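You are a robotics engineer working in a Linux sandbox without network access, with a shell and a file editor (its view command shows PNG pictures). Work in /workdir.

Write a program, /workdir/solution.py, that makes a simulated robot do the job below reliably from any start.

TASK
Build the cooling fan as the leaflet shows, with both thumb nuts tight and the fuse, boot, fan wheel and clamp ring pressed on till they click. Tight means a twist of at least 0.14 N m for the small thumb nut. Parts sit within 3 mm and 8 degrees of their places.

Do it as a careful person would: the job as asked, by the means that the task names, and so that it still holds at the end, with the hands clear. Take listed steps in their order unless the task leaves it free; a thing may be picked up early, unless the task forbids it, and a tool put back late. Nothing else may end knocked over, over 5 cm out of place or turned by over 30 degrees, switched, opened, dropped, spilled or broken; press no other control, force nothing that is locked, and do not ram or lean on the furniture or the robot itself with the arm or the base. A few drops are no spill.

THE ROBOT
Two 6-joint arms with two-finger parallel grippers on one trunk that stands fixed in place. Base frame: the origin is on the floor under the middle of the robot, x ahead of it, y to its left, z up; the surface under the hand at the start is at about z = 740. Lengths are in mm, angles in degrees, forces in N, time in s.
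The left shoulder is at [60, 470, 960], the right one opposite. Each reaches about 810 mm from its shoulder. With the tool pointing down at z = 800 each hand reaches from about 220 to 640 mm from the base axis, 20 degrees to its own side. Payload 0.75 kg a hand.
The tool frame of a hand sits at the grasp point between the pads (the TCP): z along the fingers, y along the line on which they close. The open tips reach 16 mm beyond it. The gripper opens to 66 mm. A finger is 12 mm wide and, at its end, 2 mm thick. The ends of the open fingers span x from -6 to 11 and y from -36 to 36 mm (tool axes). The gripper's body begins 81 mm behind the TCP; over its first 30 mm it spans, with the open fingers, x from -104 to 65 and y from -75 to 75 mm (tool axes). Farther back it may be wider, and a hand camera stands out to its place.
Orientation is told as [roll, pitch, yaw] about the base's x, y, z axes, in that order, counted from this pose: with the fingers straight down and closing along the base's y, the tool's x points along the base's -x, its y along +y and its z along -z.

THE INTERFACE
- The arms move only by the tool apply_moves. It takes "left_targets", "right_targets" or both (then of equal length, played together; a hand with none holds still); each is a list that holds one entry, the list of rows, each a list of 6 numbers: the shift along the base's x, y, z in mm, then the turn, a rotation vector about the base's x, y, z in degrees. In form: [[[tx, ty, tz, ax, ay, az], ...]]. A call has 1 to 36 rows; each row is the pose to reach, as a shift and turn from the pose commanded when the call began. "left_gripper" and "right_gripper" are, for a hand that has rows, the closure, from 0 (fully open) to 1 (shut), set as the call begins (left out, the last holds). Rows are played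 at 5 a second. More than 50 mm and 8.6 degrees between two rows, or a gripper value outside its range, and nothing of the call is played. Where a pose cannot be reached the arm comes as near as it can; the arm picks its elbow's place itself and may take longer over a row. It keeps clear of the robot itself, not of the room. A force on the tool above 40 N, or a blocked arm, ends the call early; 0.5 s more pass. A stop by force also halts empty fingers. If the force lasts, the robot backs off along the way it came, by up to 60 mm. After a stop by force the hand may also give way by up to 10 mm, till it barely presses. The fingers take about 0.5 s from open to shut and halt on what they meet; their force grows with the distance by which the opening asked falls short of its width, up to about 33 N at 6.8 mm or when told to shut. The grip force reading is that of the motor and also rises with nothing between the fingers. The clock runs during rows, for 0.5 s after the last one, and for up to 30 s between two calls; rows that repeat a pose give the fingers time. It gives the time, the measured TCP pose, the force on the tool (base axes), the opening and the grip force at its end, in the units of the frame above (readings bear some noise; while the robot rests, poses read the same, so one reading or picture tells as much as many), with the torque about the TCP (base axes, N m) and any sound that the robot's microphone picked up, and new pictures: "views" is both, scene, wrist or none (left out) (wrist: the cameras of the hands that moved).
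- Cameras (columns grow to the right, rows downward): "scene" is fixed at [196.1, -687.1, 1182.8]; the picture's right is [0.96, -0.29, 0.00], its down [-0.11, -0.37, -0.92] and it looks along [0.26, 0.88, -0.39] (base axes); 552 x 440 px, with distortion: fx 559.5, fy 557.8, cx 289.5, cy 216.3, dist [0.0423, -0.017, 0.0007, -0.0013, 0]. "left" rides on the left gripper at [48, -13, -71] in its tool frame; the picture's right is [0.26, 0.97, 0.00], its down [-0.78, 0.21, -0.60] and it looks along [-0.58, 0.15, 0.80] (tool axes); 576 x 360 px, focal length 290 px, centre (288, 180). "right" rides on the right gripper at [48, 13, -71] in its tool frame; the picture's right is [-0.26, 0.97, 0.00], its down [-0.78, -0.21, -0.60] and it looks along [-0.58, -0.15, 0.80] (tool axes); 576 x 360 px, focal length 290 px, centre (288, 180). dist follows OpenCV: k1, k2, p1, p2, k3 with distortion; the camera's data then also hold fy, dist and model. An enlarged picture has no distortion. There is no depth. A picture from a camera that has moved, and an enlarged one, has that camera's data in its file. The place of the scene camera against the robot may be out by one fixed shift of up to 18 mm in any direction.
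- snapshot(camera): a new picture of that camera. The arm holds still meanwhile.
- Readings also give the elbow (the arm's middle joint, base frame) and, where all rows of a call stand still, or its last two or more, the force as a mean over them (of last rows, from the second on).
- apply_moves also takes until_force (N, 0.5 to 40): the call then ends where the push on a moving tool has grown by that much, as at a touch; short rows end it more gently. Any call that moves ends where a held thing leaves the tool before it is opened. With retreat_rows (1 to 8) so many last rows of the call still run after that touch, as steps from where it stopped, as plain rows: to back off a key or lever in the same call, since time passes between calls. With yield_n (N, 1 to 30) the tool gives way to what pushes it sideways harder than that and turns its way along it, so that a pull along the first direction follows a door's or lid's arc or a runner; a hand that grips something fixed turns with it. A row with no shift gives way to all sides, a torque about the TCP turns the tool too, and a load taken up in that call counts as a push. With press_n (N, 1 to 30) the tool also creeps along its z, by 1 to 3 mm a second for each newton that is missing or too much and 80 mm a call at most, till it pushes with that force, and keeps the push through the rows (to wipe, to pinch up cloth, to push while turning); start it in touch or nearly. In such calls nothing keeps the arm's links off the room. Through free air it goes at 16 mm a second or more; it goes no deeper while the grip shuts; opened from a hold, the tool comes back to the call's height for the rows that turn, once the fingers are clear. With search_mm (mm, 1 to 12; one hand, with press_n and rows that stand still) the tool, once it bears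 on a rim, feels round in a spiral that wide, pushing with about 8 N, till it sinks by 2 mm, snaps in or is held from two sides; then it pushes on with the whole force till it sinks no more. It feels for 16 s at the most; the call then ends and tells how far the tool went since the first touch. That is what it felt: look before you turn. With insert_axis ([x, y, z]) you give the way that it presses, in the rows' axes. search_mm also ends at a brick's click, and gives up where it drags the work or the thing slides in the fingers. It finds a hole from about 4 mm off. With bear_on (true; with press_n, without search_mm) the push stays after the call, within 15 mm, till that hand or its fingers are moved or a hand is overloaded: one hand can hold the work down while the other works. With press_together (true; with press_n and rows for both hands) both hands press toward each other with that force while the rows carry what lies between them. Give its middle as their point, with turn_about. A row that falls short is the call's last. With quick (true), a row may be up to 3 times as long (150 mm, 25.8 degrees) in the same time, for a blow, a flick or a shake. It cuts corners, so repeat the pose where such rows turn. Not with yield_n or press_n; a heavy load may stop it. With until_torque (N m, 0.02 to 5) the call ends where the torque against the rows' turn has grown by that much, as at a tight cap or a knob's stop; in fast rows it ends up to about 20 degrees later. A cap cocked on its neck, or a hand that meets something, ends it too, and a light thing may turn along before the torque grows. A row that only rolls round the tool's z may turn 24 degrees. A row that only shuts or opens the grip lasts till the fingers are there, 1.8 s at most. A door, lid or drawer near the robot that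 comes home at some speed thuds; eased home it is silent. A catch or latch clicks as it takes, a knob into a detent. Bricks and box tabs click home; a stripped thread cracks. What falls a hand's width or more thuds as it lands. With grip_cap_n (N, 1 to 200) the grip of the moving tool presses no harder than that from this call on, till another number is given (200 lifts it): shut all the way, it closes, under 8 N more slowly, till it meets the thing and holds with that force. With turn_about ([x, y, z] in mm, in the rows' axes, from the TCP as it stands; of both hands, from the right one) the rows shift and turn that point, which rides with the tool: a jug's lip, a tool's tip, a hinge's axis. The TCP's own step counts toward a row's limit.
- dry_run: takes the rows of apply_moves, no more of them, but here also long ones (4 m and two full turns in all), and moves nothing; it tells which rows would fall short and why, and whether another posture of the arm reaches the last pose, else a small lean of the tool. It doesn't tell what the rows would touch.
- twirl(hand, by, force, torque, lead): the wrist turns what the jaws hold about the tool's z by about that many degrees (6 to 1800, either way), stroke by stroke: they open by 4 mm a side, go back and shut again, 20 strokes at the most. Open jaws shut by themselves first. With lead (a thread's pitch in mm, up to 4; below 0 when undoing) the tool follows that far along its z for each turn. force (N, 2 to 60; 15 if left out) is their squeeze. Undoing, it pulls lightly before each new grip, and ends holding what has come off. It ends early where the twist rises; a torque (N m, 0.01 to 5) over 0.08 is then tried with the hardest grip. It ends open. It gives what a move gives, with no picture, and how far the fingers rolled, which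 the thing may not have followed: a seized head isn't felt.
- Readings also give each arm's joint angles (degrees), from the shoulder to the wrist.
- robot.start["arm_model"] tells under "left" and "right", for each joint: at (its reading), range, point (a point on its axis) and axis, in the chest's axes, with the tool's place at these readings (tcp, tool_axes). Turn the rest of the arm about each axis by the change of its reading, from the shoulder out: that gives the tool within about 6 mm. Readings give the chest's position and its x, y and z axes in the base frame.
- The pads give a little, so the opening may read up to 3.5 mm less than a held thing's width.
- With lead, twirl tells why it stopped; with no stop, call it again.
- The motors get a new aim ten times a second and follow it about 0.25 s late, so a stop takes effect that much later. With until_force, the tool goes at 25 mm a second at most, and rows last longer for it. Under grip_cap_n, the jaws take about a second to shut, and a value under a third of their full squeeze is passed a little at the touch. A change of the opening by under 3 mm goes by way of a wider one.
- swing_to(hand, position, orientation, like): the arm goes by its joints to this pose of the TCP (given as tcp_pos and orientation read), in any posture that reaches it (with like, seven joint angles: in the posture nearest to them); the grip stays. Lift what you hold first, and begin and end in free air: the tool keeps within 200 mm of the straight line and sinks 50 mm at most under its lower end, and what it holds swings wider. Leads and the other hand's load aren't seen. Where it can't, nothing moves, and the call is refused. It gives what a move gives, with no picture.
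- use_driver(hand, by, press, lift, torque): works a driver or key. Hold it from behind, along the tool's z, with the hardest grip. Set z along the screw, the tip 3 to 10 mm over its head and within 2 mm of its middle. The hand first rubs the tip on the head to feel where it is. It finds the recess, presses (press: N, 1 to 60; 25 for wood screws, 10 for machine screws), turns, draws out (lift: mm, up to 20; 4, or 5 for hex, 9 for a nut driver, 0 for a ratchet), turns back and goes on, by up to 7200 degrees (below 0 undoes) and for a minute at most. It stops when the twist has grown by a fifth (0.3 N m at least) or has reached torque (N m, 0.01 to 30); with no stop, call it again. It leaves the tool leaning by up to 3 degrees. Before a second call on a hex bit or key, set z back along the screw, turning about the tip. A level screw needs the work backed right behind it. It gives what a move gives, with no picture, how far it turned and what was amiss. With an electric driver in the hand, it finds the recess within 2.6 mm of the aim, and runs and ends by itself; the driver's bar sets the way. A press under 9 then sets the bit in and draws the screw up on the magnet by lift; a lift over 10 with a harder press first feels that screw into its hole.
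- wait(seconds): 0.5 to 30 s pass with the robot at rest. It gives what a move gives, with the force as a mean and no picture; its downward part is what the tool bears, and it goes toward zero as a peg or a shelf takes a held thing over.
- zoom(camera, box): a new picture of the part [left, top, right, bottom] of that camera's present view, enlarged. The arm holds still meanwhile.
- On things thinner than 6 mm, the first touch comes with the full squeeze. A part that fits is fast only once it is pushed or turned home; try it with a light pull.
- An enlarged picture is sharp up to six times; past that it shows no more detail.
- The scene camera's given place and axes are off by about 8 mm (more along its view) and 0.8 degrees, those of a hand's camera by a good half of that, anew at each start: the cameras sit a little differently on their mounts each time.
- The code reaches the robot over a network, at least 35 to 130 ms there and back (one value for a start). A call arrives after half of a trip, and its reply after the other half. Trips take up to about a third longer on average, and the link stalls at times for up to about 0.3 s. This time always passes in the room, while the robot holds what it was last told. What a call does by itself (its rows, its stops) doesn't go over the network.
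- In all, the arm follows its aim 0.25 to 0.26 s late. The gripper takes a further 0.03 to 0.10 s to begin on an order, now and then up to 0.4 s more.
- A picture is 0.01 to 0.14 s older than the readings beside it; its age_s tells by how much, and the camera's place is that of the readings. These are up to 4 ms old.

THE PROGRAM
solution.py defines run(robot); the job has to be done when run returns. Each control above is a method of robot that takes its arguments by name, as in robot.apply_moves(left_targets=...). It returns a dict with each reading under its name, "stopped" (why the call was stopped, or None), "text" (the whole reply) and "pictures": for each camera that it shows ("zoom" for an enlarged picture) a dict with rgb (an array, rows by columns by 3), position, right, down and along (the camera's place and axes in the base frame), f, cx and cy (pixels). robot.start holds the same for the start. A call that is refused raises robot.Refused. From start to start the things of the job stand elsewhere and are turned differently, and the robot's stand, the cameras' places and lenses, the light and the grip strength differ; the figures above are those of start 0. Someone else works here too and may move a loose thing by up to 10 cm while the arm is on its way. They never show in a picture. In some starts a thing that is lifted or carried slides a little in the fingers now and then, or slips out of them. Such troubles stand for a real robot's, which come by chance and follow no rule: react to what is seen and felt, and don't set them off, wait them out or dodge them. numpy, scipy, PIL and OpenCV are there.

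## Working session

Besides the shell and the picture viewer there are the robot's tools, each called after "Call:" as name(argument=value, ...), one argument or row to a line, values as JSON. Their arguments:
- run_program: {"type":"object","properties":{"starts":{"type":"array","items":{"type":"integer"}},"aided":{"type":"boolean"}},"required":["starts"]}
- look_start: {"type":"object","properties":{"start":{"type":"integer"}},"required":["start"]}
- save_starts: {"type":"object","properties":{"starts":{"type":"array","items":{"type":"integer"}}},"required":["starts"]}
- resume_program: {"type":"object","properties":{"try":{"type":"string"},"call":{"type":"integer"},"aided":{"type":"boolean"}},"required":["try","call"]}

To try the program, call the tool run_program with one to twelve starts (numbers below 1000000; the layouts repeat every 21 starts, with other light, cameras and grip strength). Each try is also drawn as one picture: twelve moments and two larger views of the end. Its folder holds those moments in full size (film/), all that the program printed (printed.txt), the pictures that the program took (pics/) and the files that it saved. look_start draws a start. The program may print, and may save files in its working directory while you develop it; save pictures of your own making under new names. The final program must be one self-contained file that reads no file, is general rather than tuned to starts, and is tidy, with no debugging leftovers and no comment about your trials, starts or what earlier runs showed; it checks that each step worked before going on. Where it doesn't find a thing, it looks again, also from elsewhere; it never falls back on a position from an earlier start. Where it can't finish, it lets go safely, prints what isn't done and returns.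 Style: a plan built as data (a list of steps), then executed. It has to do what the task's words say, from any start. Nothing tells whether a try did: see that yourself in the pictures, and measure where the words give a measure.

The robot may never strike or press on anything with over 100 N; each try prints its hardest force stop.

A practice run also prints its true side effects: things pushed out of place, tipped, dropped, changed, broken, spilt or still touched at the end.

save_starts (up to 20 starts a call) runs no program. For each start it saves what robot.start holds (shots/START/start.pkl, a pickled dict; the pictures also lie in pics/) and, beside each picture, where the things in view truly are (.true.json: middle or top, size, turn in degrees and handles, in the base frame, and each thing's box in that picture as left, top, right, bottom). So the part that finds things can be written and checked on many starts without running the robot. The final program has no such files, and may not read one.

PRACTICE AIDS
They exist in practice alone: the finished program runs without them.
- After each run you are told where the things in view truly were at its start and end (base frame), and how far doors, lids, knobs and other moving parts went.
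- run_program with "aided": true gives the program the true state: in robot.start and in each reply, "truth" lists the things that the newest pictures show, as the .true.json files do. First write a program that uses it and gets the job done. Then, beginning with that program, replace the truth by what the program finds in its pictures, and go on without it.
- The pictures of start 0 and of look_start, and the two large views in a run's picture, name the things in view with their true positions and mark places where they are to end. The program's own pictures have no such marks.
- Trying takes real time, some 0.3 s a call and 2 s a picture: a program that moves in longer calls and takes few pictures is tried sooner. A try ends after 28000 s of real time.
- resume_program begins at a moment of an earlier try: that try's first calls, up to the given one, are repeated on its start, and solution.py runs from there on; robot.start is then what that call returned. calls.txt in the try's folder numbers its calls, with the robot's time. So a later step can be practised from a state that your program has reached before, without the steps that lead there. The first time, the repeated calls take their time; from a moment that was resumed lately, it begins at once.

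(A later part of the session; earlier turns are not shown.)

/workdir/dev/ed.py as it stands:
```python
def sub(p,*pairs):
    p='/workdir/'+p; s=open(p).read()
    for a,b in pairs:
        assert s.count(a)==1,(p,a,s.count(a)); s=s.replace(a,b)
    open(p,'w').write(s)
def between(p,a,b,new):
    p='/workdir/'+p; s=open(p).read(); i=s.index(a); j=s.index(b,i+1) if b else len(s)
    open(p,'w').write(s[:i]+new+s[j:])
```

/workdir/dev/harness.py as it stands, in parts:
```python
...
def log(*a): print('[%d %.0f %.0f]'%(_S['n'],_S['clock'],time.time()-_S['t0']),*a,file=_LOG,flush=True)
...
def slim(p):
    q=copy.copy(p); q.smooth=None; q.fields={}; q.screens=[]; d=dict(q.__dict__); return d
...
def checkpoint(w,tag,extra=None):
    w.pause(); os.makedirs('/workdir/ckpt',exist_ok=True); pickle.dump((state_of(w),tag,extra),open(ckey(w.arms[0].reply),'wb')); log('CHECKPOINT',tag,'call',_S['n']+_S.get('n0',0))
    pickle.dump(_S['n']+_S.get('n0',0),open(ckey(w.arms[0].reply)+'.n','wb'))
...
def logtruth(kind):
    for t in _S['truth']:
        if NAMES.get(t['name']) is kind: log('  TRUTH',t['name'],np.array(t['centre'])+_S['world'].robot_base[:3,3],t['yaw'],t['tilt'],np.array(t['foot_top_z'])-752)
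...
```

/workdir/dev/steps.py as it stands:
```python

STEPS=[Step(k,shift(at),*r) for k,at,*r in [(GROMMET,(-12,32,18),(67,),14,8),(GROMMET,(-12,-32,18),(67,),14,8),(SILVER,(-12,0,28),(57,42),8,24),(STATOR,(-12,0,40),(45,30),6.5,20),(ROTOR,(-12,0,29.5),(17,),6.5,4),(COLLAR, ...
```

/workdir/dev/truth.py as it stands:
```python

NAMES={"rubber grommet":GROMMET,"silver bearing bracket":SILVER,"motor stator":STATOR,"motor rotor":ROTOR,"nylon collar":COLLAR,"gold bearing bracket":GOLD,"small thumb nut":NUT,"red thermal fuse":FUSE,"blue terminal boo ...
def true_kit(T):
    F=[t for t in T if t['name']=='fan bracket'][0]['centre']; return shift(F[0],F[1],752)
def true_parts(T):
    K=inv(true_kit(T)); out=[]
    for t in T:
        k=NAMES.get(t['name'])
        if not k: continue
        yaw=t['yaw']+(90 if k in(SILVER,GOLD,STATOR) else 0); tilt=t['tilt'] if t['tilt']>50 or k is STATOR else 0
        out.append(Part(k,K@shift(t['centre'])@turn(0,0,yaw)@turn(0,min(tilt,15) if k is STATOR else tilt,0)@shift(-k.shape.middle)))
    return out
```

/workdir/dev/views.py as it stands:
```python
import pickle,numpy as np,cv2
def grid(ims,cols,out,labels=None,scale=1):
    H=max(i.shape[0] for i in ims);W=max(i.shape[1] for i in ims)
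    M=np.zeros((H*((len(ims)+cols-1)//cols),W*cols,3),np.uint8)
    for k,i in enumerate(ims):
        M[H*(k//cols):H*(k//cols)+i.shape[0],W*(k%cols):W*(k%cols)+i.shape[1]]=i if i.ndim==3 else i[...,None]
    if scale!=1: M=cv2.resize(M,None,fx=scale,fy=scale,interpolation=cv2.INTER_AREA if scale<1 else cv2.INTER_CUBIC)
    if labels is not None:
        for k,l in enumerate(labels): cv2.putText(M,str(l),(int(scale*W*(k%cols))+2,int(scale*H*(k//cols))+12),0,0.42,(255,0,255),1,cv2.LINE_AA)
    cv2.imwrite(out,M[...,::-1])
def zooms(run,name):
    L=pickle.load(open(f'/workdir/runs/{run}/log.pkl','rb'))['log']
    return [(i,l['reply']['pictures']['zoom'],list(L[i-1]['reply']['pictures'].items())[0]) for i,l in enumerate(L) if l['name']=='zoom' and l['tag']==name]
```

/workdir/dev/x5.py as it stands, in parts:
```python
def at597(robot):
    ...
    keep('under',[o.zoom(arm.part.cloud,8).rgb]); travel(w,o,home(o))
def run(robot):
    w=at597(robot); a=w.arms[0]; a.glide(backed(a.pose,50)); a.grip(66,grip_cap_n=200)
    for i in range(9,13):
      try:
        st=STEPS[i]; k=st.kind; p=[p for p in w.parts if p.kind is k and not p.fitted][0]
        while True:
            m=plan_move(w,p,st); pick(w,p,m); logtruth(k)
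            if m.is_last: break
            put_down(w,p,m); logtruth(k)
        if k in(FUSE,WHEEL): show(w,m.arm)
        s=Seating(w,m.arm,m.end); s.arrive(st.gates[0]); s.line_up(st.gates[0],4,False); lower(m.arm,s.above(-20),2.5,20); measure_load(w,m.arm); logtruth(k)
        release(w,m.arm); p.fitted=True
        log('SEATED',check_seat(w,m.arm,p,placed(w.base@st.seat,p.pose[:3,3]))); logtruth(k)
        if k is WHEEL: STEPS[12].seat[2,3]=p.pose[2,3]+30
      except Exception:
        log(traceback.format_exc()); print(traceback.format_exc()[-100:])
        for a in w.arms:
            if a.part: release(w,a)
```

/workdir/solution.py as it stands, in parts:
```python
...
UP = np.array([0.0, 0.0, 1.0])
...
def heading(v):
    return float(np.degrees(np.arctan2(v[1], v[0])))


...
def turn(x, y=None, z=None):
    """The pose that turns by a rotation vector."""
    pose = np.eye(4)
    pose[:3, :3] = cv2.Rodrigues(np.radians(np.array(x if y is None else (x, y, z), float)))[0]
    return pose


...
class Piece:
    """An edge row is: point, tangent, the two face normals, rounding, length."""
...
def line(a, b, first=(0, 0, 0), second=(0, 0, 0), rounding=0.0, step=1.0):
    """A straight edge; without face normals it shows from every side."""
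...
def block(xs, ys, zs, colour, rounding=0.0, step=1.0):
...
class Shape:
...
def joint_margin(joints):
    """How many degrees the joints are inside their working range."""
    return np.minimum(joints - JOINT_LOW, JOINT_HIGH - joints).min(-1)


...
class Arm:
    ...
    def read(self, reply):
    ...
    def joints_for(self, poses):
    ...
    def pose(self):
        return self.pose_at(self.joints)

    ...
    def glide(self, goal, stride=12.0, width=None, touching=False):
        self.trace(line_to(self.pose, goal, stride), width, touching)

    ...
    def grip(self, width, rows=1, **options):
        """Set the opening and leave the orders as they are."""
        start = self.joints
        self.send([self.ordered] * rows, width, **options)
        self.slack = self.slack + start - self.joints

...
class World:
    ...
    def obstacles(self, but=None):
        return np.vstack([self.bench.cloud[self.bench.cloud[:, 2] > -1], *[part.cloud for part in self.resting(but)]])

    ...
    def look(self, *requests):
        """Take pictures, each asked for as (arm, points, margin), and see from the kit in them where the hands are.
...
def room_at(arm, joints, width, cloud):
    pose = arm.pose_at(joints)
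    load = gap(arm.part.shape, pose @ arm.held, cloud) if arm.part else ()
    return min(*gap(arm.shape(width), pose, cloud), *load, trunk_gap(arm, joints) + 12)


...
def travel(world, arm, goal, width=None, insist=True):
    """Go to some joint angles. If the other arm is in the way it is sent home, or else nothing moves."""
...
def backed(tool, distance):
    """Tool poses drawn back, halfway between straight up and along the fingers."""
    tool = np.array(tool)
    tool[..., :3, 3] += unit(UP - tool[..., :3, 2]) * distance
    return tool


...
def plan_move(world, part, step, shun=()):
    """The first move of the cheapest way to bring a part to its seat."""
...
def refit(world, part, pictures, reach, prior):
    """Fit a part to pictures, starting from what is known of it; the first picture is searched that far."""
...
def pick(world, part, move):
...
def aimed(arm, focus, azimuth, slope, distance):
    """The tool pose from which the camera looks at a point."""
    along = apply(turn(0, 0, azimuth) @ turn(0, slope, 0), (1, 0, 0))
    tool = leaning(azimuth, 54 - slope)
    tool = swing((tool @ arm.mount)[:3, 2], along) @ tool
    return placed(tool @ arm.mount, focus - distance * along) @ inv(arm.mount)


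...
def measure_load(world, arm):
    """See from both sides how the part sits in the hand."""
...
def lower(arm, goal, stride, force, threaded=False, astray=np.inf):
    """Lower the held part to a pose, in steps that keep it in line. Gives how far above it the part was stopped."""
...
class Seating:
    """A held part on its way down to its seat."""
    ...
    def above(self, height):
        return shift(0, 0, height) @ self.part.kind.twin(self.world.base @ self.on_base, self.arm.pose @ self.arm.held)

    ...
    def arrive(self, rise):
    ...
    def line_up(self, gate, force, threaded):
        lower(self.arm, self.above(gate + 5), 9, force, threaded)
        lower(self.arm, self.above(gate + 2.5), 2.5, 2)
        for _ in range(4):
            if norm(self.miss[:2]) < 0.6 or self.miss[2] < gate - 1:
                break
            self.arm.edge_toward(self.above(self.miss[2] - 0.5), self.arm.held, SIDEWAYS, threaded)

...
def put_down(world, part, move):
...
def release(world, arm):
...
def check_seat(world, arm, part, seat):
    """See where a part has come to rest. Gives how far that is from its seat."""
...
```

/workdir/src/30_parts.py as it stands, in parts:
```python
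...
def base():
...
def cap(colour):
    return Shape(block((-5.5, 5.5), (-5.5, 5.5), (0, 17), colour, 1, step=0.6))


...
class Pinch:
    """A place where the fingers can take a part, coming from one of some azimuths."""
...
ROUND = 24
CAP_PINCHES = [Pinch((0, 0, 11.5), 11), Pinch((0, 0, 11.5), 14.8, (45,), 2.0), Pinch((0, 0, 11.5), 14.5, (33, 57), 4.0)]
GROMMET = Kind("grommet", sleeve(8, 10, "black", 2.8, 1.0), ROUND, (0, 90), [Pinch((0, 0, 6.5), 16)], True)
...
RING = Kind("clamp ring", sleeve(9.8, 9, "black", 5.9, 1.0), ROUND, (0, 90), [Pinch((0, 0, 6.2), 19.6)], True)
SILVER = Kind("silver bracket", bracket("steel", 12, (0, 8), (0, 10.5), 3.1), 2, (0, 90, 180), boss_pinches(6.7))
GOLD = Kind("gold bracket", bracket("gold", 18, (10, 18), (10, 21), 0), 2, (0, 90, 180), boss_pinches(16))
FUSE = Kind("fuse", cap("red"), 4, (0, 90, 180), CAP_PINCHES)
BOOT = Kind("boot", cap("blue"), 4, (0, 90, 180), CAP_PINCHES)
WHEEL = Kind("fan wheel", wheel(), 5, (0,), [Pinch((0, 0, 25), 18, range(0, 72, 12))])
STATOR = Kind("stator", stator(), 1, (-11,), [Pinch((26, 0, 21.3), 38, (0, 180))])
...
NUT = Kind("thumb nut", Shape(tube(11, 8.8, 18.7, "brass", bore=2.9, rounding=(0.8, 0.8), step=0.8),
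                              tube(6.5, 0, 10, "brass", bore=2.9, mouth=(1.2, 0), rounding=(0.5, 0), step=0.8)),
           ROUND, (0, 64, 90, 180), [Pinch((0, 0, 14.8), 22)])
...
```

```bash
cd /workdir; ls runs/027_start7 runs/027_start7/o | head -80; grep -v "edge\|bearings" runs/027_start7/log.txt | cut -c1-220 | head -120; cat ov.py
```

```text
runs/027_start7:
calls.txt
film
film.png
log.txt
o
pics
printed.txt
rec.pkl
solution.py

runs/027_start7/o:
001.pkl
001_fuse.jpg
002.pkl
002_fuse.jpg
003.pkl
003_fuse.jpg
004.pkl
004_fuse.jpg
005.pkl
005_fuse.jpg
006.pkl
006_fuse.jpg
007.pkl
007_fuse.jpg
008_under.jpg
009.pkl
009_fuse.jpg
010.pkl
010_fuse.jpg
011.pkl
011_fuse.jpg
012.pkl
012_fuse.jpg
013.pkl
013_boot.jpg
014.pkl
014_boot.jpg
015.pkl
015_boot.jpg
016.pkl
016_boot.jpg
017.pkl
017_boot.jpg
018.pkl
018_boot.jpg
019.pkl
019_boot.jpg
020.pkl
020_fan_wheel.jpg
021.pkl
021_fan_wheel.jpg
022.pkl
022_clamp_ring.jpg
023.pkl
023_clamp_ring.jpg
024.pkl
024_clamp_ring.jpg
025.pkl
025_clamp_ring.jpg
026.pkl
026_clamp_ring.jpg
027.pkl
027_clamp_ring.jpg
028.pkl
028_clamp_ring.jpg
[0 0 3] [-48.37  54.45  47.31  26.06  58.31 -56.46] [-48.36  54.4   47.4   26.07  58.26 -56.47]
[1 733 3]     glide [-25.45  30.   150.2 ] miss [-0.63 -0.12 -3.86  0.4   0.39  0.14] F [ 1.4 -1.2 -3.2]
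[2 734 4]   grip 66.0 -> 66.0 0.1 moved [ 0.54 -1.06  3.64 -0.36 -0.6  -0.2 ]
[2 734 4] PLAN fuse [-128. -277.    8.] right (0, 0, 11.5) az -176 lean 5 -> [-200.  -60.  -12.] az -150 lean 5 [54. 52. 65. -1. 68. 24.] 25
[3 737 6]   travel right [28. 31. 94. -0. 61. 24.] True
[6 738 7]  refit o001 fuse sc 0.87 sh 1.00 gr 2.4 [-128.28 -277.99    1.56] tilt [-1.1  0.3] yaw -176.3 moved [-0.28 -0.99  2.06 -0.3  -1.15 -0.32]
[7 739 8]     glide [-123.56 -277.47   43.79] miss [ 0.72  1.2   0.86 -0.14  0.14 -0.12] F [1.2 0.  3.1]
[9 740 9]  refit o002 fuse sc 0.85 sh 1.00 gr 1.3 [-128.19 -278.05    1.46] tilt [-1.8  0.5] yaw -177.1 moved [ 0.09 -0.06 -0.1  -0.14 -0.62 -0.76]
[10 742 9]     glide [-124.22 -277.6    29.23] miss [-0.3   0.35  0.76  0.12  0.14  0.17] F [2.6 0.6 3.1]
[12 745 11]   grip 0.0 -> 10.8 11.1 moved [-0.8  -0.59 -1.01 -0.01  0.09 -0.01]
[13 746 13]   grip 0.0 -> 10.6 21.8 moved [-0.    0.   -0.01 -0.   -0.   -0.  ]
[14 747 15]     glide [-124.51 -278.59   56.45] miss [-0.12 -0.02  0.75 -0.1  -0.14 -0.09] F [ 0.5 -1.7 -4.1]
[17 748 16]  refit o003 fuse sc 0.78 sh 0.87 gr -0.6 [-127.2  -278.2    34.63] tilt [-0.2  0.3] yaw 2.8 moved [ 0.04  0.02 -0.08  0.08  1.75 -0.17]
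[17 748 16]   TRUTH red thermal fuse [-127. -277.   43.] -177.0 1 [34. 51.]
[18 752 19]   travel left [ -8. -25. 118.   0.  70.   0.] True
[19 756 22]   travel right [55. 48. 68. -2. 68. 26.] True
[20 757 23]     glide [-196.92  -58.11   14.06] miss [-0.42  1.5   0.17 -0.07  0.01 -0.25] F [-3.7 -6.   2.6]
[25 761 25]   grip 17.6 -> 17.6 0.1 moved [-0.4  -1.15 -2.71 -0.23  0.21  0.  ]
[26 763 26]     glide [-195.66  -57.35   51.71] miss [ 0.17 -0.44 -2.36 -0.39  0.29  0.25] F [ 0.1  0.1 -3.7]
[29 764 28]  refit o004 fuse sc 0.79 sh 1.00 gr 0.2 [-202.41  -59.01  -12.04] tilt [0.  0.1] yaw 28.8 moved [-3.24  0.32 -0.04 -0.1  -0.   -1.19]
[29 764 28]   TRUTH red thermal fuse [-202.  -59.   -4.] -149.0 0 [-12.   5.]
[29 764 28] PLAN fuse [-202.  -59.   -4.] left (0, 0, 11.5) az -16 lean 35 -> [28.  9. 64.] az -44 lean 35 [-40.  55.  50.  -4.  39.   9.] 0.0
[30 769 30]   travel right [  8. -25. 118.   0.  70.   0.] True
[31 772 32]   travel left [-71.  45.  78.  44.  42. -82.] True
[34 773 34]  refit o005 fuse sc 0.82 sh 1.00 gr -3.3 [-201.51  -61.37  -12.58] tilt [-0.  0.] yaw 30.1 moved [ 0.9  -2.36 -0.54  0.1  -0.01  1.29]
[35 775 34]     glide [-211.18  -58.8    28.74] miss [1.33 2.33 0.52 0.07 0.03 0.2 ] F [-2.3  7.5  1.5]
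[37 776 35]  refit o006 fuse sc 0.83 sh 1.00 gr -2.4 [-200.87  -61.15  -12.74] tilt [-0.  0.] yaw 27.7 moved [ 0.63  0.22 -0.16 -0.01  0.01 -2.43]
[38 778 36]     glide [-206.26  -59.46   14.76] miss [-0.6   0.01 -0.7   0.35 -0.14 -0.11] F [-0.7  3.   2.4]
[40 780 37]   grip 0.0 -> 15.0 6.1 moved [ 0.23  0.51 -1.37  0.15 -0.05 -0.08]
[41 782 38]   grip 0.0 -> 14.3 20.8 moved [ 0.01 -0.1  -0.09 -0.    0.    0.  ]
[42 783 39]     glide [-204.88  -59.92   42.56] miss [-0.04  1.26 -3.83  0.91  0.28 -0.04] F [ 3.  -5.9 -3.8]
[45 784 40]  refit o007 fuse sc 0.81 sh 0.97 gr -1.4 [-200.85  -59.25   14.87] tilt [ 3.3 -1.6] yaw -58.9 moved [0.16 0.17 0.02 0.92 3.08 3.86]
[45 784 40]   TRUTH red thermal fuse [-202.  -57.   25.] -149.0 1 [16. 33.]
[46 791 45]   travel left [ -39.   21.   90.  -55.   41. -114.] True
[47 794 47]   travel right [ 26.  38.  65.  53.  83. -98.] True
[50 799 50]   travel right [  8. -25. 118.   0.  70.   0.] True
[51 806 55]   travel left [-39.  51.  54. -10.  35.  18.] True
[52 809 60]   travel right [ 33.  36.  79.  33.  41. -54.] True
[57 810 65]   BASE MOVED [ 0.34 -1.15  0.  ] tilt [0. 0.] yaw 0.7
[57 810 66]  refit o009 fuse sc 0.71 sh 0.93 gr -4.8 [27.64 11.2  87.2 ] tilt [-1.   2.1] yaw -90.2 moved [-2.18  1.38  1.17 -1.92 -1.63  0.14]
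[64 815 76]  refit o010 fuse sc 0.77 sh 0.95 gr -4.7 [26.03 10.28 76.7 ] tilt [-1.3  2. ] yaw -89.2 moved [ 0.15 -0.03  0.04 -0.52 -0.34 -0.08]
[84 830 115]  refit o011 fuse sc 0.45 sh 0.57 gr -1.0 [23.96 10.44 64.63] tilt [-0.9  3. ] yaw -89.4 moved [-0.37 -1.51  1.24 -1.99 -1.26 -0.91]
[84 830 115]   TRUTH red thermal fuse [26. 10. 77.] -138.0 4 [68. 86.]
[86 833 121]   grip 17.3 -> 17.4 0.0 moved [-0.6   0.08  0.72  0.1   0.2  -0.07]
[87 835 122]     glide [ 13.88  23.66 126.39] miss [-1.25  0.09 -5.68  0.27  0.39  0.09] F [ 9.4 -7.3 -2.7]
[91 836 124]  refit o012 fuse sc 0.33 sh 1.00 gr 5.6 [23.69 10.12 64.8 ] tilt [ 0.3 -0.3] yaw -96.3 moved [-0.27 -0.32  0.18  0.27  0.37 -6.97]
[91 836 124] SEATED [-0.27 -0.32  0.18  0.27  0.37 -6.97]
[91 836 124]   TRUTH red thermal fuse [26. 10. 78.] -136.0 0 [69. 86.]
[91 836 125] PLAN boot [  17. -100.    8.] right (0, 0, 11.5) az 20 lean 40 -> [ 26. -12.  64.] az 45 lean 40 [42. 58. 47.  3. 36. -7.] 0.0
[92 840 126]   travel right [ 42.  45.  78. -38.  23.  51.] True
[95 841 128]  refit o013 boot sc 0.76 sh 1.00 gr 0.1 [  19.01 -101.57    0.16] tilt [ 0. -0.] yaw -20.1 moved [ 2.01 -1.57  0.66  0.04  0.04  3.9 ]
[96 842 128]     glide [   8.3  -106.57   40.79] miss [-2.33  1.42 -1.3   0.04  0.33 -0.26] F [-6.1 -5.3  3. ]
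[98 844 129]  refit o014 boot sc 0.79 sh 1.00 gr 0.1 [  18.54 -101.62    0.11] tilt [ 0. -0.] yaw -19.6 moved [-0.47 -0.05 -0.05 -0.03  0.01  0.46]
[99 845 130]     glide [  12.35 -104.57   27.11] miss [-0.44 -0.26  0.05  0.    0.21 -0.19] F [-6.  -5.2  2.5]
[101 848 131]   grip 0.0 -> 15.0 6.3 moved [ 1.29  0.66  0.09  0.16 -0.34 -0.12]
[102 849 132]   grip 0.0 -> 14.5 21.6 moved [ 0.18 -0.26 -0.22 -0.23  0.12 -0.12]
[103 850 133]     glide [  15.   -103.91   56.05] miss [-0.13 -1.55 -2.79 -0.19  0.18 -0.39] F [ 5.1  2.9 -4.1]
[106 852 135]  refit o015 boot sc 0.82 sh 1.00 gr 0.2 [  18.67 -103.38   30.34] tilt [3.7 0.2] yaw -20.1 moved [ 0.44  0.33  1.   -0.23  3.59 -0.11]
[106 852 135]   TRUTH blue terminal boot [  18. -102.   39.] -25.0 0 [30. 47.]
[107 856 138]   travel left [ -8. -25. 118.   0.  70.   0.] True
[108 859 140]   travel right [42. 54. 51. -0. 32. -4.] True
[109 862 147]   travel left [-29.  44.  57. -25.  66.  59.] True
[114 863 153]  refit o016 boot sc 0.76 sh 0.98 gr 0.7 [ 26.25 -12.84  90.13] tilt [-2.6  0.2] yaw 0.5 moved [ 0.52  0.02 -0.08 -0.17 -1.58  0.35]
[120 867 163]  refit o017 boot sc 0.69 sh 1.00 gr -1.3 [ 24.58 -12.1   74.54] tilt [-1.3 -1. ] yaw 0.5 moved [-0.95 -0.49  0.3   0.89 -0.01  0.46]
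[135 878 197]  refit o018 boot sc 0.23 sh 0.49 gr -0.6 [ 24.92 -12.91  61.09] tilt [-1.4 -1.5] yaw 1.5 moved [ 0.41 -0.71  0.79  0.3  -1.27  0.01]
[135 878 197]   TRUTH blue terminal boot [ 25. -11.  78.] -48.0 8 [69. 87.]
[137 881 206]   grip 17.6 -> 17.4 0.1 moved [ 0.51 -0.12  0.51  0.07 -0.07 -0.11]
[138 883 207]     glide [ 10.6  -26.59 122.39] miss [-0.14  1.46  4.25  0.07 -0.19  0.04] F [ 9.4  8.8 -2.4]
[142 884 210]  refit o019 boot sc 0.39 sh 1.00 gr -8.8 [ 23.57 -14.25  65.78] tilt [ 1.1 -0.3] yaw 36.0 moved [-1.35 -1.33  4.69  0.6   0.94 35.28]
[142 884 210] SEATED [-1.35 -1.33  4.69  0.6   0.94 35.28]
[142 884 210]   TRUTH blue terminal boot [ 25. -11.  78.] -48.0 8 [69. 87.]
[142 884 210] PLAN fan wheel [  83. -262.   20.] right (0, 0, 25) az -6 lean 35 -> [-12.  -1.  95.] az 48 lean 35 [44. 53. 46.  1. 47. -5.] 0.0
[143 887 211]   travel right [ 28.  44.  74. -36.  37.  59.] True
[146 888 213]  refit o020 fan wheel sc 0.36 sh 0.71 gr 5.4 [  84.93 -262.62    3.37] tilt [-3.   0.3] yaw -123.3 moved [ 1.87 -0.75  3.87 -0.34 -2.98  2.66]
[147 890 213]     glide [  72.55 -261.82   57.76] miss [-0.76  2.97  1.    0.13  0.12  0.37] F [2.  0.3 3.2]
[149 891 215]  refit o021 fan wheel sc 0.37 sh 0.86 gr 8.2 [  89.56 -264.23    3.54] tilt [-1.3 -0.3] yaw -120.0 moved [ 4.63 -1.61  0.17  0.49  1.67  3.31]
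[150 893 216]     glide [  83.02 -264.46   44.41] miss [-0.59  1.37  0.2  -0.21 -0.    0.02] F [-6.2 -3.6  2.4]
[155 898 221]   grip 0.0 -> 19.1 5.2 moved [ 0.53 -0.12  0.56 -0.09 -0.04  0.54]
[156 899 222]   grip 0.0 -> 18.7 20.2 moved [ 0.32  0.2   0.12  0.24  0.01 -0.22]
[157 900 224]   grip 32.0 -> 31.7 0.1 moved [ 0.15 -0.61  0.33 -0.08 -0.17 -0.26]
[158 902 224]     glide [  72.75 -265.46   82.48] miss [-0.07 -1.72 -1.51 -0.24  0.06 -0.18] F [ 7.9  3.4 -4.1]
[158 902 224] Traceback (most recent call last):
  File "solution.py", line 1830, in run
    m=plan_move(w,p,st); pick(w,p,m); logtruth(k)
                         ~~~~^^^^^^^
  File "solution.py", line 1496, in pick
    raise Trouble(f"the fingers missed the {part.kind.name}")
<run_path>.Trouble: the fingers missed the fan wheel

[158 902 225] PLAN clamp ring [-242.    4.   -8.] left (0, 0, 6.2) az -15 lean 30 -> [-12.  -1. 125.] az -44 lean 30 [-43.  50.  47.  -1.  51.   2.] 0.0
[159 905 227]   travel left [-71.  36.  96.  42.  37. -86.] True
[162 906 228]  refit o022 clamp ring sc 0.73 sh 1.00 gr -1.2 [-241.97    1.61  -12.4 ] tilt [-0.  0.] yaw 100.3 moved [ 0.03 -2.39  0.1  -0.   -0.01 -4.7 ]
[163 908 229]     glide [-249.82    3.72   24.2 ] miss [ 0.1  -0.53  0.99 -0.11 -0.32  0.16] F [-1.7  4.9  1.7]
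[165 909 230]  refit o023 clamp ring sc 0.77 sh 1.00 gr -0.1 [-242.16    1.52  -12.24] tilt [-0.3  0. ] yaw 98.8 moved [-0.19 -0.09  0.16 -0.01 -0.25 -1.5 ]
[166 911 231]     glide [-246.48    2.66   10.33] miss [-0.32 -0.57 -0.16  0.18 -0.07 -0.27] F [-2.4  4.2  3.1]
[168 913 233]   grip 0.0 -> 18.9 6.3 moved [ 0.52 -1.    0.31 -0.03 -0.09  0.  ]
[169 915 233]   grip 0.0 -> 18.5 22.1 moved [ 0.12 -0.2   0.01 -0.03 -0.1   0.  ]
[170 916 235]     glide [-244.61    0.9    39.14] miss [ 0.81  1.57 -1.31  0.58 -0.13  0.34] F [ 2.9 -4.9 -4.7]
[173 917 236]  refit o024 clamp ring sc 0.80 sh 0.94 gr -0.7 [-241.42    1.84   18.63] tilt [ 0.8 -0.8] yaw -11.8 moved [ 0.32 -0.21  0.22  0.24  1.2   2.88]
[173 917 236]   TRUTH clamp ring [-241.    4.   23.] 104.0 1 [19. 28.]
[174 922 239]   travel left [-43.  48.  46.  -3.  54.   7.] True
[175 925 241]   travel right [ 28.  34.  71.  34.  62. -67.] True
[180 926 245]  refit o025 clamp ring sc 0.75 sh 0.94 gr -2.9 [-11.03   1.29 160.53] tilt [-1.2 -1. ] yaw -43.2 moved [-0.94  0.92  0.96  1.08 -0.96  0.81]
[189 933 251]  refit o026 clamp ring sc 0.67 sh 0.94 gr -4.2 [-11.01  -1.75 142.07] tilt [ 3.1 -2.3] yaw -42.8 moved [ 0.   -0.02 -1.    1.66  2.81  0.38]
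[206 945 261]  refit o027 clamp ring sc 0.71 sh 0.96 gr -5.0 [-12.68  -0.82 102.75] tilt [ 3.4 -2.1] yaw -43.6 moved [-0.57  0.39  0.52 -0.87  0.19  0.18]
[206 945 261]   TRUTH clamp ring [-11.  -1. 106.] 71.0 0 [101. 110.]
[208 947 263]   grip 25.5 -> 25.5 0.1 moved [ 0.13 -0.09 -1.21 -0.01 -0.13  0.16]
[209 949 263]     glide [-20.02   8.27 160.41] miss [-1.33  0.41 -5.35  0.34  0.53 -0.29] F [ 7.5 -7.9 -1. ]
[213 950 266]  refit o028 clamp ring sc 0.23 sh 1.00 gr -20.3 [ -4.61   0.94 106.66] tilt [-6.1 -5.5] yaw -46.2 moved [ 8.07  1.76  3.91  5.68 -6.03 -2.68]
[213 950 266] SEATED [ 8.07  1.76  3.91  5.68 -6.03 -2.68]
[213 950 266]   TRUTH clamp ring [-11.  -1.  81.] 71.0 0 [77. 86.]
import sys,glob,cv2,numpy as np
sys.path.insert(0,'/workdir/dev')
from views import grid
run=glob.glob('/workdir/runs/'+sys.argv[1]+'*')[0]; ims=[];lab=[]
for n in sys.argv[2:]:
    f=glob.glob(f'{run}/pics/*{int(n[1:]):03d}_*.png')[0] if n[0]=='p' else glob.glob(f'{run}/o/{int(n):03d}_*.jpg')[0]
    im=cv2.imread(f)[...,::-1]
    for k in range(0,im.shape[1],576): ims.append(im[:,k:k+576]); lab.append(n)
grid(ims,min(3,len(ims)) if len(ims)<10 else 4,'/tmp/a.png',lab,.8 if len(ims)<10 else .62)
```

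```bash
cd /workdir; python ov.py 027 8 20 21 10 12; python -c "
import pickle
s=pickle.load(open('shots/7/start.pkl','rb'))
import json,glob
for f in glob.glob('shots/7/pics/*scene*.true.json'):
    for t in json.load(open(f)) if isinstance(json.load(open(f)),list) else json.load(open(f))['things']: print(t)
" | cut -c1-260
```

```text
{'name': 'rubber grommet', 'centre': [442.0, 192.0, 757.0], 'size': [16.0, 15.0, 10.0], 'yaw': 92.0, 'tilt': 0, 'foot_top_z': [752.0, 762.0], 'box': [276, 335, 289, 348]}
{'name': 'rubber grommet', 'centre': [485.0, 141.0, 757.0], 'size': [16.0, 15.0, 10.0], 'yaw': 31.0, 'tilt': 0, 'foot_top_z': [752.0, 762.0], 'box': [270, 315, 282, 327]}
{'name': 'silver bearing bracket', 'centre': [605.0, 312.0, 754.0], 'size': [79.0, 19.0, 12.0], 'yaw': 108.0, 'tilt': 12, 'foot_top_z': [739.0, 768.0], 'box': [96, 329, 136, 375]}
{'name': 'motor stator', 'centre': [399.0, 78.0, 762.0], 'size': [80.0, 74.0, 39.0], 'yaw': 74.0, 'tilt': 4, 'foot_top_z': [740.0, 785.0], 'box': [314, 296, 385, 341]}
{'name': 'motor rotor', 'centre': [606.0, 220.0, 793.0], 'size': [30.0, 30.0, 82.0], 'yaw': 97.0, 'tilt': 0, 'foot_top_z': [752.0, 834.0], 'box': [156, 267, 180, 327]}
{'name': 'nylon collar', 'centre': [333.0, -55.0, 744.0], 'size': [13.0, 12.0, 8.0], 'yaw': -137.0, 'tilt': 0, 'foot_top_z': [740.0, 748.0], 'box': [429, 302, 438, 310]}
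{'name': 'gold bearing bracket', 'centre': [436.0, -190.0, 762.0], 'size': [79.0, 18.0, 21.0], 'yaw': 88.0, 'tilt': 0, 'foot_top_z': [752.0, 773.0], 'box': [389, 252, 413, 273]}
{'name': 'small thumb nut', 'centre': [507.0, -265.0, 761.0], 'size': [22.0, 22.0, 19.0], 'yaw': 131.0, 'tilt': 0, 'foot_top_z': [752.0, 771.0], 'box': [375, 241, 387, 253]}
{'name': 'small thumb nut', 'centre': [477.0, -135.0, 761.0], 'size': [22.0, 22.0, 19.0], 'yaw': -178.0, 'tilt': 0, 'foot_top_z': [752.0, 771.0], 'box': [361, 260, 373, 273]}
{'name': 'red thermal fuse', 'centre': [434.0, -267.0, 760.0], 'size': [11.0, 11.0, 17.0], 'yaw': -176.0, 'tilt': 0, 'foot_top_z': [752.0, 769.0], 'box': [414, 247, 421, 258]}
{'name': 'blue terminal boot', 'centre': [579.0, -90.0, 760.0], 'size': [11.0, 11.0, 17.0], 'yaw': -24.0, 'tilt': 0, 'foot_top_z': [752.0, 769.0], 'box': [298, 260, 306, 268]}
{'name': 'fan wheel', 'centre': [645.0, -252.0, 772.0], 'size': [104.0, 104.0, 41.0], 'yaw': -126.0, 'tilt': 0, 'foot_top_z': [752.0, 793.0], 'box': [289, 224, 341, 245]}
{'name': 'clamp ring', 'centre': [320.0, 14.0, 744.0], 'size': [20.0, 19.0, 9.0], 'yaw': 105.0, 'tilt': 0, 'foot_top_z': [740.0, 749.0], 'box': [419, 317, 434, 328]}
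{'name': 'fan bracket', 'centre': [562.0, 10.0, 794.0], 'size': [150.0, 130.0, 85.0], 'yaw': -90.0, 'tilt': 0, 'foot_top_z': [752.0, 837.0], 'box': [218, 232, 338, 308]}
{'name': 'fan job board', 'centre': [555.0, 10.0, 752.0], 'size': [560.0, 280.0, 24.0], 'yaw': -90.0, 'tilt': 0, 'foot_top_z': [740.0, 764.0], 'box': [80, 240, 428, 393]}
```

View /tmp/a.png

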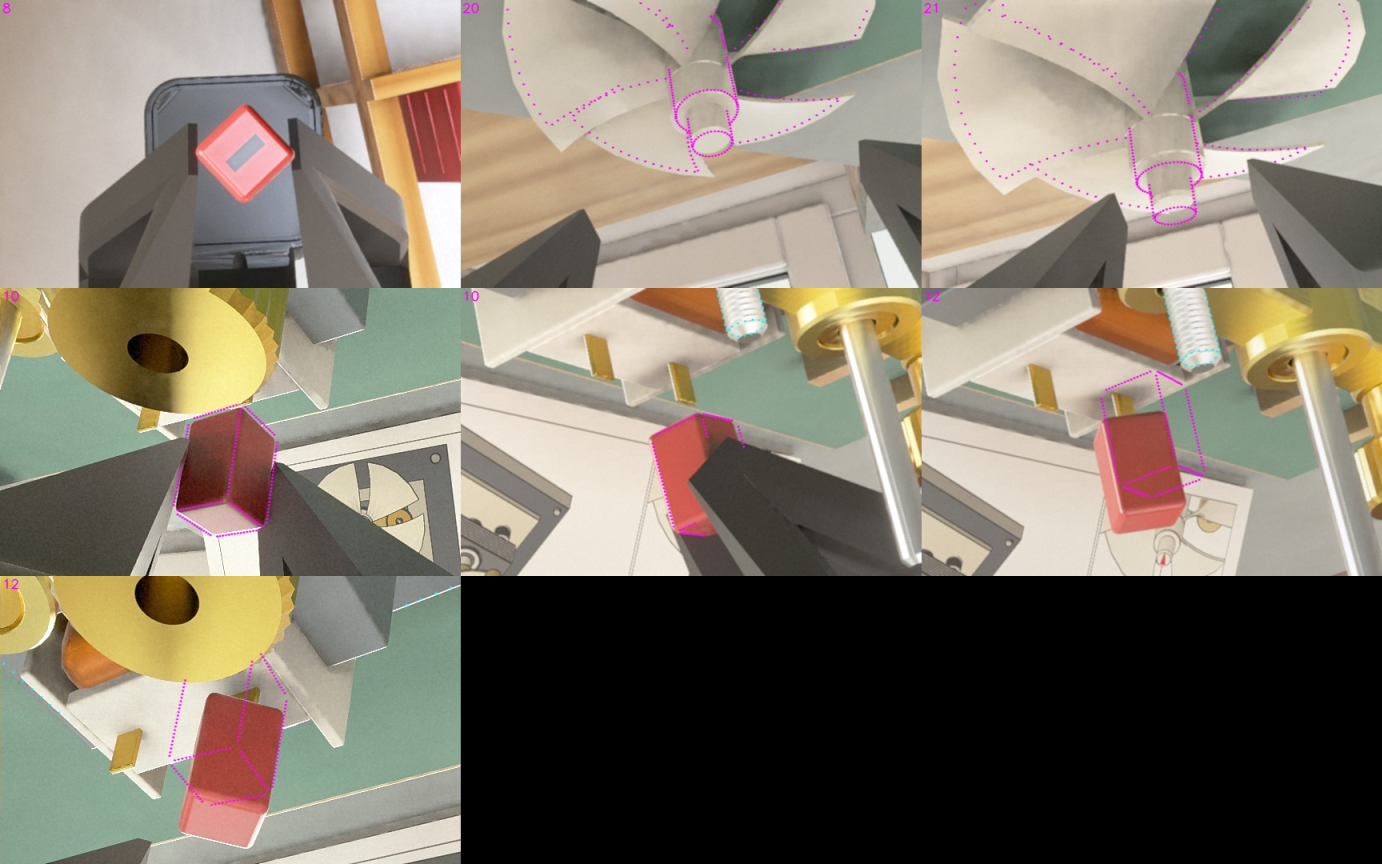

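```bash
cd /workdir; awk -F'[][ ]' '$2>=64 && $2<=84 || $2>=120 && $2<=135' runs/027_start7/log.txt | cut -c1-150; cat dev/lib.py dev/geo4.py | head -110
```

```text
[64 815 75]   bearings left 0.75 [ 0. -0. -0. -0.  0.  0.]
[64 815 75]   bearings right 0.61 [ 0.54 -0.3   0.22  0.02  0.12  0.07]
[64 815 76]  refit o010 fuse sc 0.77 sh 0.95 gr -4.7 [26.03 10.28 76.7 ] tilt [-1.3  2. ] yaw -89.2 moved [ 0.15 -0.03  0.04 -0.52 -0.34 -0.08]
[65 816 79]     edge [26.8 10.5 74.9] [-1.2 -0.9 -0. ] p0 F [-7  7  0] 14.3
[66 817 80]     edge [27.4 10.8 75.6] [-0.9 -0.8 -0.1] p0 F [-9  6  1] 14.3
[67 818 82]     edge [27.1  9.8 73.7] [-0.9 -0.4 -0.2] p0 F [-5  3  0] 14.3
[68 819 84]     edge [26.9  9.9 72.9] [-0.7 -0.3 -0.3] p0 F [-9  6  1] 14.3
[69 820 86]     edge [26.6 10.2 72.8] [-0.7 -0.1 -0.3] p0 F [-7  6  1] 14.3
[70 820 88]     edge [26.5 10.2 72.4] [-0.8  0.  -0.3] p0 F [-7  5  3] 14.3
[71 821 90]     edge [26.7 10.3 71.2] [-0.9  0.1 -0.3] p0 F [-3  3  5] 14.3
[72 822 92]     edge [27.  10.1 71. ] [-0.9 -0.1 -0.2] p0 F [-2  2  6] 14.3
[73 823 94]     edge [26.9 10.2 70.8] [-0.9 -0.  -0.2] p0 F [-6  4  8] 14.3
[74 824 96]     edge [26.9 10.1 70.5] [-1.   0.1  0. ] p2 F [-5  6 10] 14.3
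[75 824 98]     edge [27.1 10.  70.1] [-1.1  0.2  0.2] p5 F [ 4 -2 15] 14.3
[76 825 100]     edge [27.2 10.  70. ] [-1.1  0.2 -0. ] p8 F [-2  3 18] 14.3
[77 827 103]     edge [25.1 11.5 64.4] [-0.7  0.9  0.7] p13 F [ 2 -1 21] 10.3
[78 828 106]     edge [26.1 10.5 64. ] [-0.9  0.5  0.5] p6 F [-12  11  19] 10.3
[79 828 108]     edge [26.2 10.3 63.7] [-1.   0.7  0.5] p9 F [-4  5 24] 10.3
[80 829 110]     edge [26.1 10.4 63.6] [-0.9  0.7  0.4] p14 F [-8  7 25] 10.3
[84 830 115]   bearings left 0.67 [-1.99  1.6  -0.11 -0.1  -0.37  0.38]
[84 830 115]   bearings right 0.67 [-0.01  0.04  0.07  0.01  0.03  0.05]
[84 830 115]  refit o011 fuse sc 0.45 sh 0.57 gr -1.0 [23.96 10.44 64.63] tilt [-0.9  3. ] yaw -89.4 moved [-0.37 -1.51  1.24 -1.99 -1.26 -0.91]
[84 830 115]   TRUTH red thermal fuse [26. 10. 77.] -138.0 4 [68. 86.]
[120 867 162]   bearings right 0.70 [ 0.63  0.22 -0.35  0.09  0.16 -0.01]
[120 867 162]   bearings left 0.73 [ 0.02  0.    0.03 -0.01 -0.02  0.02]
[120 867 163]  refit o017 boot sc 0.69 sh 1.00 gr -1.3 [ 24.58 -12.1   74.54] tilt [-1.3 -1. ] yaw 0.5 moved [-0.95 -0.49  0.3   0.89 -0.01  0.46]
[121 868 165]     edge [ 25.8 -12.8  72. ] [ 0.9 -1.5 -0.3] p0 F [-5 -4  2] 14.5
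[122 869 168]     edge [ 26.3 -11.8  70.9] [ 1.1 -1.8 -0.2] p0 F [-3 -3  2] 14.5
[123 870 170]     edge [ 26.6 -11.5  70.7] [ 1.2 -1.8 -0.2] p0 F [-4 -2  5] 14.5
[124 871 173]     edge [ 26.8 -11.5  70.2] [ 1.3 -2.  -0.3] p0 F [-5 -5  7] 14.5
[125 872 176]     edge [ 26.6 -11.7  69.8] [ 1.2 -1.9 -0.3] p2 F [-4 -4  9] 14.5
[126 873 178]     edge [ 26.9 -11.5  69.7] [ 1.1 -2.  -0.2] p5 F [ 0  0 15] 14.5
[127 874 180]     edge [ 26.8 -11.6  69.6] [ 1.1 -1.9 -0.3] p8 F [-5 -5 19] 14.5
[128 874 183]     edge [ 26.4 -12.2  68.6] [ 1.1 -1.6 -0.4] p13 F [-3 -3 23] 14.5
[129 875 186]     edge [ 27.  -11.8  68.4] [ 1.5 -1.6 -0.3] p6 F [-1 -2 18] 14.3
[130 876 188]     edge [ 27.  -11.7  68.3] [ 1.7 -1.4 -0.1] p9 F [ 1 -1 21] 14.3
[131 877 191]     edge [ 26.6 -11.9  67.7] [ 1.7 -1.1  0.1] p14 F [-4 -4 24] 14.5
[135 878 196]   bearings right 0.51 [-0.53  0.58 -0.18 -0.18  0.25  0.84]
[135 878 197]   bearings left 0.80 [ 0.05  0.    0.02 -0.   -0.01  0.02]
[135 878 197]  refit o018 boot sc 0.23 sh 0.49 gr -0.6 [ 24.92 -12.91  61.09] tilt [-1.4 -1.5] yaw 1.5 moved [ 0.41 -0.71  0.79  0.3  -1.27  0.01]
[135 878 197]   TRUTH blue terminal boot [ 25. -11.  78.] -48.0 8 [69. 87.]
import glob,sys,pickle,time,os
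sys.path.insert(0,'/workdir/dev')
import types
_m=types.ModuleType('sol'); sys.modules['sol']=_m
for _f in sorted(glob.glob('/workdir/src/*.py')): exec(compile(open(_f).read(),_f,'exec'),_m.__dict__)
globals().update({k:v for k,v in _m.__dict__.items() if not k.startswith('__')})
from views import grid,zooms
np.set_printoptions(precision=2,suppress=True,linewidth=200)
def rawcam(raw):
    T=np.eye(4); M=np.array([raw['right'],raw['down'],raw['along']]).T
    U,_,V=np.linalg.svd(M); T[:3,:3]=U@V; T[:3,3]=raw['position']; return T
def draw(pic,items,crop=None,up=1,gamma=1):
    im=(255*(pic.rgb/255.)**gamma).astype(np.uint8)
    if up!=1: im=cv2.resize(im,None,fx=up,fy=up,interpolation=cv2.INTER_CUBIC)
    px=None
    for it in items:
        sh,pose=it[:2]; col=it[2] if len(it)>2 else (255,0,255)
        d=trace(sh,pose,pic,it[3] if len(it)>3 else ())
        P=(d.pixels+.5)*up-.5
        if px is None and len(P): px=P
        for p in P: cv2.circle(im,(int(p[0]*16),int(p[1]*16)),10,col,-1,cv2.LINE_AA,4)
    if crop and px is not None:
        c=((px.min(0)+px.max(0))/2); im=cv2.getRectSubPix(im,crop,(float(int(c[0]))+.5,float(int(c[1]))+.5))
    return im
def fitparams(make,P,free,views,prior,rounds=4,slop=1.0,pri=3.0,verbose=True,anchored=False):
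    """views: list of [pose,[pictures]]"""
    P=dict(P)
    for it in range(rounds):
        sl=max(slop*0.55**it,.2)
        S=make(**P); D=[make(**{**P,k:P[k]+1e-5}) for k in free]
        n=len(free); H=np.eye(n)/pri**2; g=np.zeros(n); sc=[]
        for v in views:
            f=refine(S,v[0],v[1],prior,slop=max(sl,.5),anchor=v[2] if anchored else None); v[0]=f.pose; sc.append(f.score)
            A=np.zeros((6+n,6+n)); A[:6,:6]=prior; b=np.zeros(6+n)
            if anchored: b[:6]=prior@difference(v[2],v[0])
            for pic in v[1]:
                d=trace(S,v[0],pic)
                if len(d.points)<6: continue
                s=pic.scale(apply(v[0],d.points.mean(0))); wh,st=edges_near(pic,d,int(np.clip(3*sl*s,4,40)))
                _,J=pixel_rates(pic,v[0],d); eye=apply(inv(v[0]),pic.eye)
                K=np.array([((Dk.outline(eye)[0][d.index]-d.points)@v[0][:3,:3].T*J[:,:3]).sum(1)/1e-5 for Dk in D]).T
                J=np.c_[J,K]; noise=np.hypot(.6,.1*s)
                o=st**2*np.exp(-.5*wh**2/(noise**2+(sl*s)**2)); w=np.minimum(d.spans/6,1)*np.where(d.contour,1,.5)*o.sum(1)/(o.sum(1)+.15)/noise**2
                A+=(J.T*w)@J; b+=(J.T*w)@((o*wh).sum(1)/(o.sum(1)+1e-9))
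            M=A[6:,:6]@np.linalg.inv(A[:6,:6]); H+=A[6:,6:]-M@A[:6,6:]; g+=b[6:]-M@b[:6]
        dp=np.linalg.solve(H,g)
        for k,x in zip(free,dp): P[k]+=x
    sd=np.sqrt(np.diag(np.linalg.inv(H)))
    if verbose: print('scores',np.array(sc)); print(', '.join('%s=%.3f(%.2f)'%(k,P[k],s) for k,s in zip(free,sd)))
    return P
def runlog(run): return pickle.load(open(f'/workdir/runs/{run}/log.pkl','rb'))
import json
def truths(s):
    out=[]
    for k in range(s%21,40,21):
      for f in glob.glob(f'/workdir/shots/{k}/pics/*.true.json'):
        d=json.load(open(f)); d=d if isinstance(d,list) else d.get('things',d)
        for t in d:
            if not any(o['name']==t['name'] and norm(np.subtract(o['centre'],t['centre']))<8 for o in out): out.append(t)
    return out
exec(open('/workdir/dev/truth.py').read())
SHAPES={n:k.shape for n,k in NAMES.items()}
class FakeRobot:
    def __init__(s,start=0): s.start=pickle.load(open(f'/workdir/shots/{start}/start.pkl','rb'))
def fakeworld(layout):
    w=World(FakeRobot(layout)); T=truths(layout); w.place_kit(true_kit(T)); w.parts=true_parts(T)
    for a in w.arms: a.joints=home(a)
    return w
from geo3 import *
def wheel(R=52,hr=9,hh=32,sr=5.3,top=41,a0=-25,a1=-30,am=0,b0=25,b1=28,bm=0,za0=20,za1=16,zam=0,zb0=1,zb1=2,zbm=0,zrm=0):
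    t=np.linspace(0,1,15); r=hr+(R-hr)*t; w=4*t*(1-t)
    cyl=lambda r,a,z:np.c_[r*np.cos(np.radians(a)),r*np.sin(np.radians(a)),z]
    E=[]
    for k in range(5):
        for c in (cyl(r,72*k+a0+(a1-a0)*t+am*w,za0+(za1-za0)*t+zam*w),cyl(r,72*k+b0+(b1-b0)*t+bm*w,zb0+(zb1-zb0)*t+zbm*w),cyl(R,72*k+a1+(b1-a1)*t,za1+(zb1-za1)*t+zrm*w)):
            E+=[line(p,q,step=9) for p,q in zip(c,c[1:])]
    return Shape(Piece(np.vstack(E)),tube(hr,0,hh,'cream',rounding=(0,.4)),tube(sr,hh-1,top,'cream',rounding=(0,.8)))
if __name__=='__main__':
  for sg in(1,-1):
    P=defaults(wheel)
    if sg<0: P.update(za0=1,za1=2,zb0=20,zb1=16)
    V=[]
    for r in ['0','9','11','1']: V+=getviews('007_start'+r,'fan wheel',wheel(**P),posesof(41,yaws=range(0,72,8),dirs=6),wide=False,grain=1.3)
    P=fitparams(wheel,P,[k for k in P if k not in ('R','top','a1')],V,sureness(20,10),rounds=8,slop=5,pri=10,verbose=False)
    P=fitparams(wheel,P,[k for k in P if k not in ('R','top','a1')],V,sureness(20,10),rounds=6,slop=3,pri=10)
    S=wheel(**P)
    grid([draw(v[1][0],[(S,v[0])],crop=(360,360)) for v in V[::2]],5,f'/tmp/a{sg}.png',scale=.9)
```

```bash
cd /workdir
python - <<'EOF'
exec(open('dev/ed.py').read())
sub('src/30_parts.py',('''    return Shape(block((-5.5, 5.5), (-5.5, 5.5), (0, 17), colour, 1, step=0.6))''',
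'''    slot = [(1.2 * x, 2.8 * y, 0) for x, y in ((-1, -1), (1, -1), (1, 1), (-1, 1))]
    return Shape(block((-5.5, 5.5), (-5.5, 5.5), (0, 17), colour, 1, step=0.6),
                 Piece(np.vstack([line(slot[i - 1], slot[i], -UP, (0.01, 0.01, -1), step=0.6) for i in range(4)])))'''),
('CAP_PINCHES = [Pinch((0, 0, 11.5), 11), Pinch((0, 0, 11.5), 14.8, (45,), 2.0), Pinch((0, 0, 11.5), 14.5, (33, 57), 4.0)]',
 'CAP_PINCHES = [Pinch((0, 0, 11.5), 11, (0, 90)), Pinch((0, 0, 11.5), 14.8, (45, 135), 2.0)]'),
('cap("red"), 4','cap("red"), 2'),('cap("blue"), 4','cap("blue"), 2'))
sub('dev/truth.py',('(SILVER,GOLD,STATOR)','(SILVER,GOLD,STATOR,FUSE,BOOT)'))
s=open('dev/x5.py').read()
open('dev/at597.py','w').write(s[:s.index('def run(')])
open('dev/x6.py','w').write('''
def orbit(w,p,tag):
    out=[]
    for a in w.arms:
      for sw,sl,d in ((-50,45,190),(-25,25,200),(0,40,170),(0,70,190),(25,25,200),(50,45,190),(20,58,150)):
        T=aimed(a,p.middle,heading(p.middle-a.shoulder[:3,3])+sw,sl,d); J=a.joints_for(T)
        if joint_margin(J)<3 or room_at(a,J,66,w.obstacles())<10: continue
        travel(w,a,J,66); out.append(slim(w.look((a,p.cloud,8))[0]))
    pickle.dump((p.pose,out),open(tag+'.pkl','wb'))
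def run(robot):
    w=at597(robot); a=w.arms[0]; a.glide(backed(a.pose,50)); a.grip(66,grip_cap_n=200)
    for p in w.parts:
        if p.kind in(FUSE,BOOT): p.pose=p.pose@turn(0,0,90)
        if p.kind in(WHEEL,NUT,RING) and not p.fitted: orbit(w,p,p.kind.name.split()[-1])
    for i in range(9,11):
      try:
        st=STEPS[i]; k=st.kind; p=[p for p in w.parts if p.kind is k and not p.fitted][0]
        while True:
            m=plan_move(w,p,st); pick(w,p,m); logtruth(k)
            if m.is_last: break
            put_down(w,p,m); logtruth(k)
        s=Seating(w,m.arm,m.end); s.arrive(st.gates[0]); s.line_up(st.gates[0],4,False); checkpoint(w,i); lower(m.arm,s.above(-20),2.5,16); measure_load(w,m.arm); logtruth(k)
        release(w,m.arm); p.fitted=True
        log('SEATED',check_seat(w,m.arm,p,w.base@st.seat)); logtruth(k); checkpoint(w,i+1)
      except Exception:
        log(traceback.format_exc()); print(traceback.format_exc()[-100:])
        for a in w.arms:
            if a.part: release(w,a)
''')
EOF
./build.sh dev/truth.py dev/harness.py dev/steps.py dev/at597.py dev/x6.py; tail -3 solution.py
```

```text
1853 solution.py
        log(traceback.format_exc()); print(traceback.format_exc()[-100:])
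        for a in w.arms:
            if a.part: release(w,a)
```

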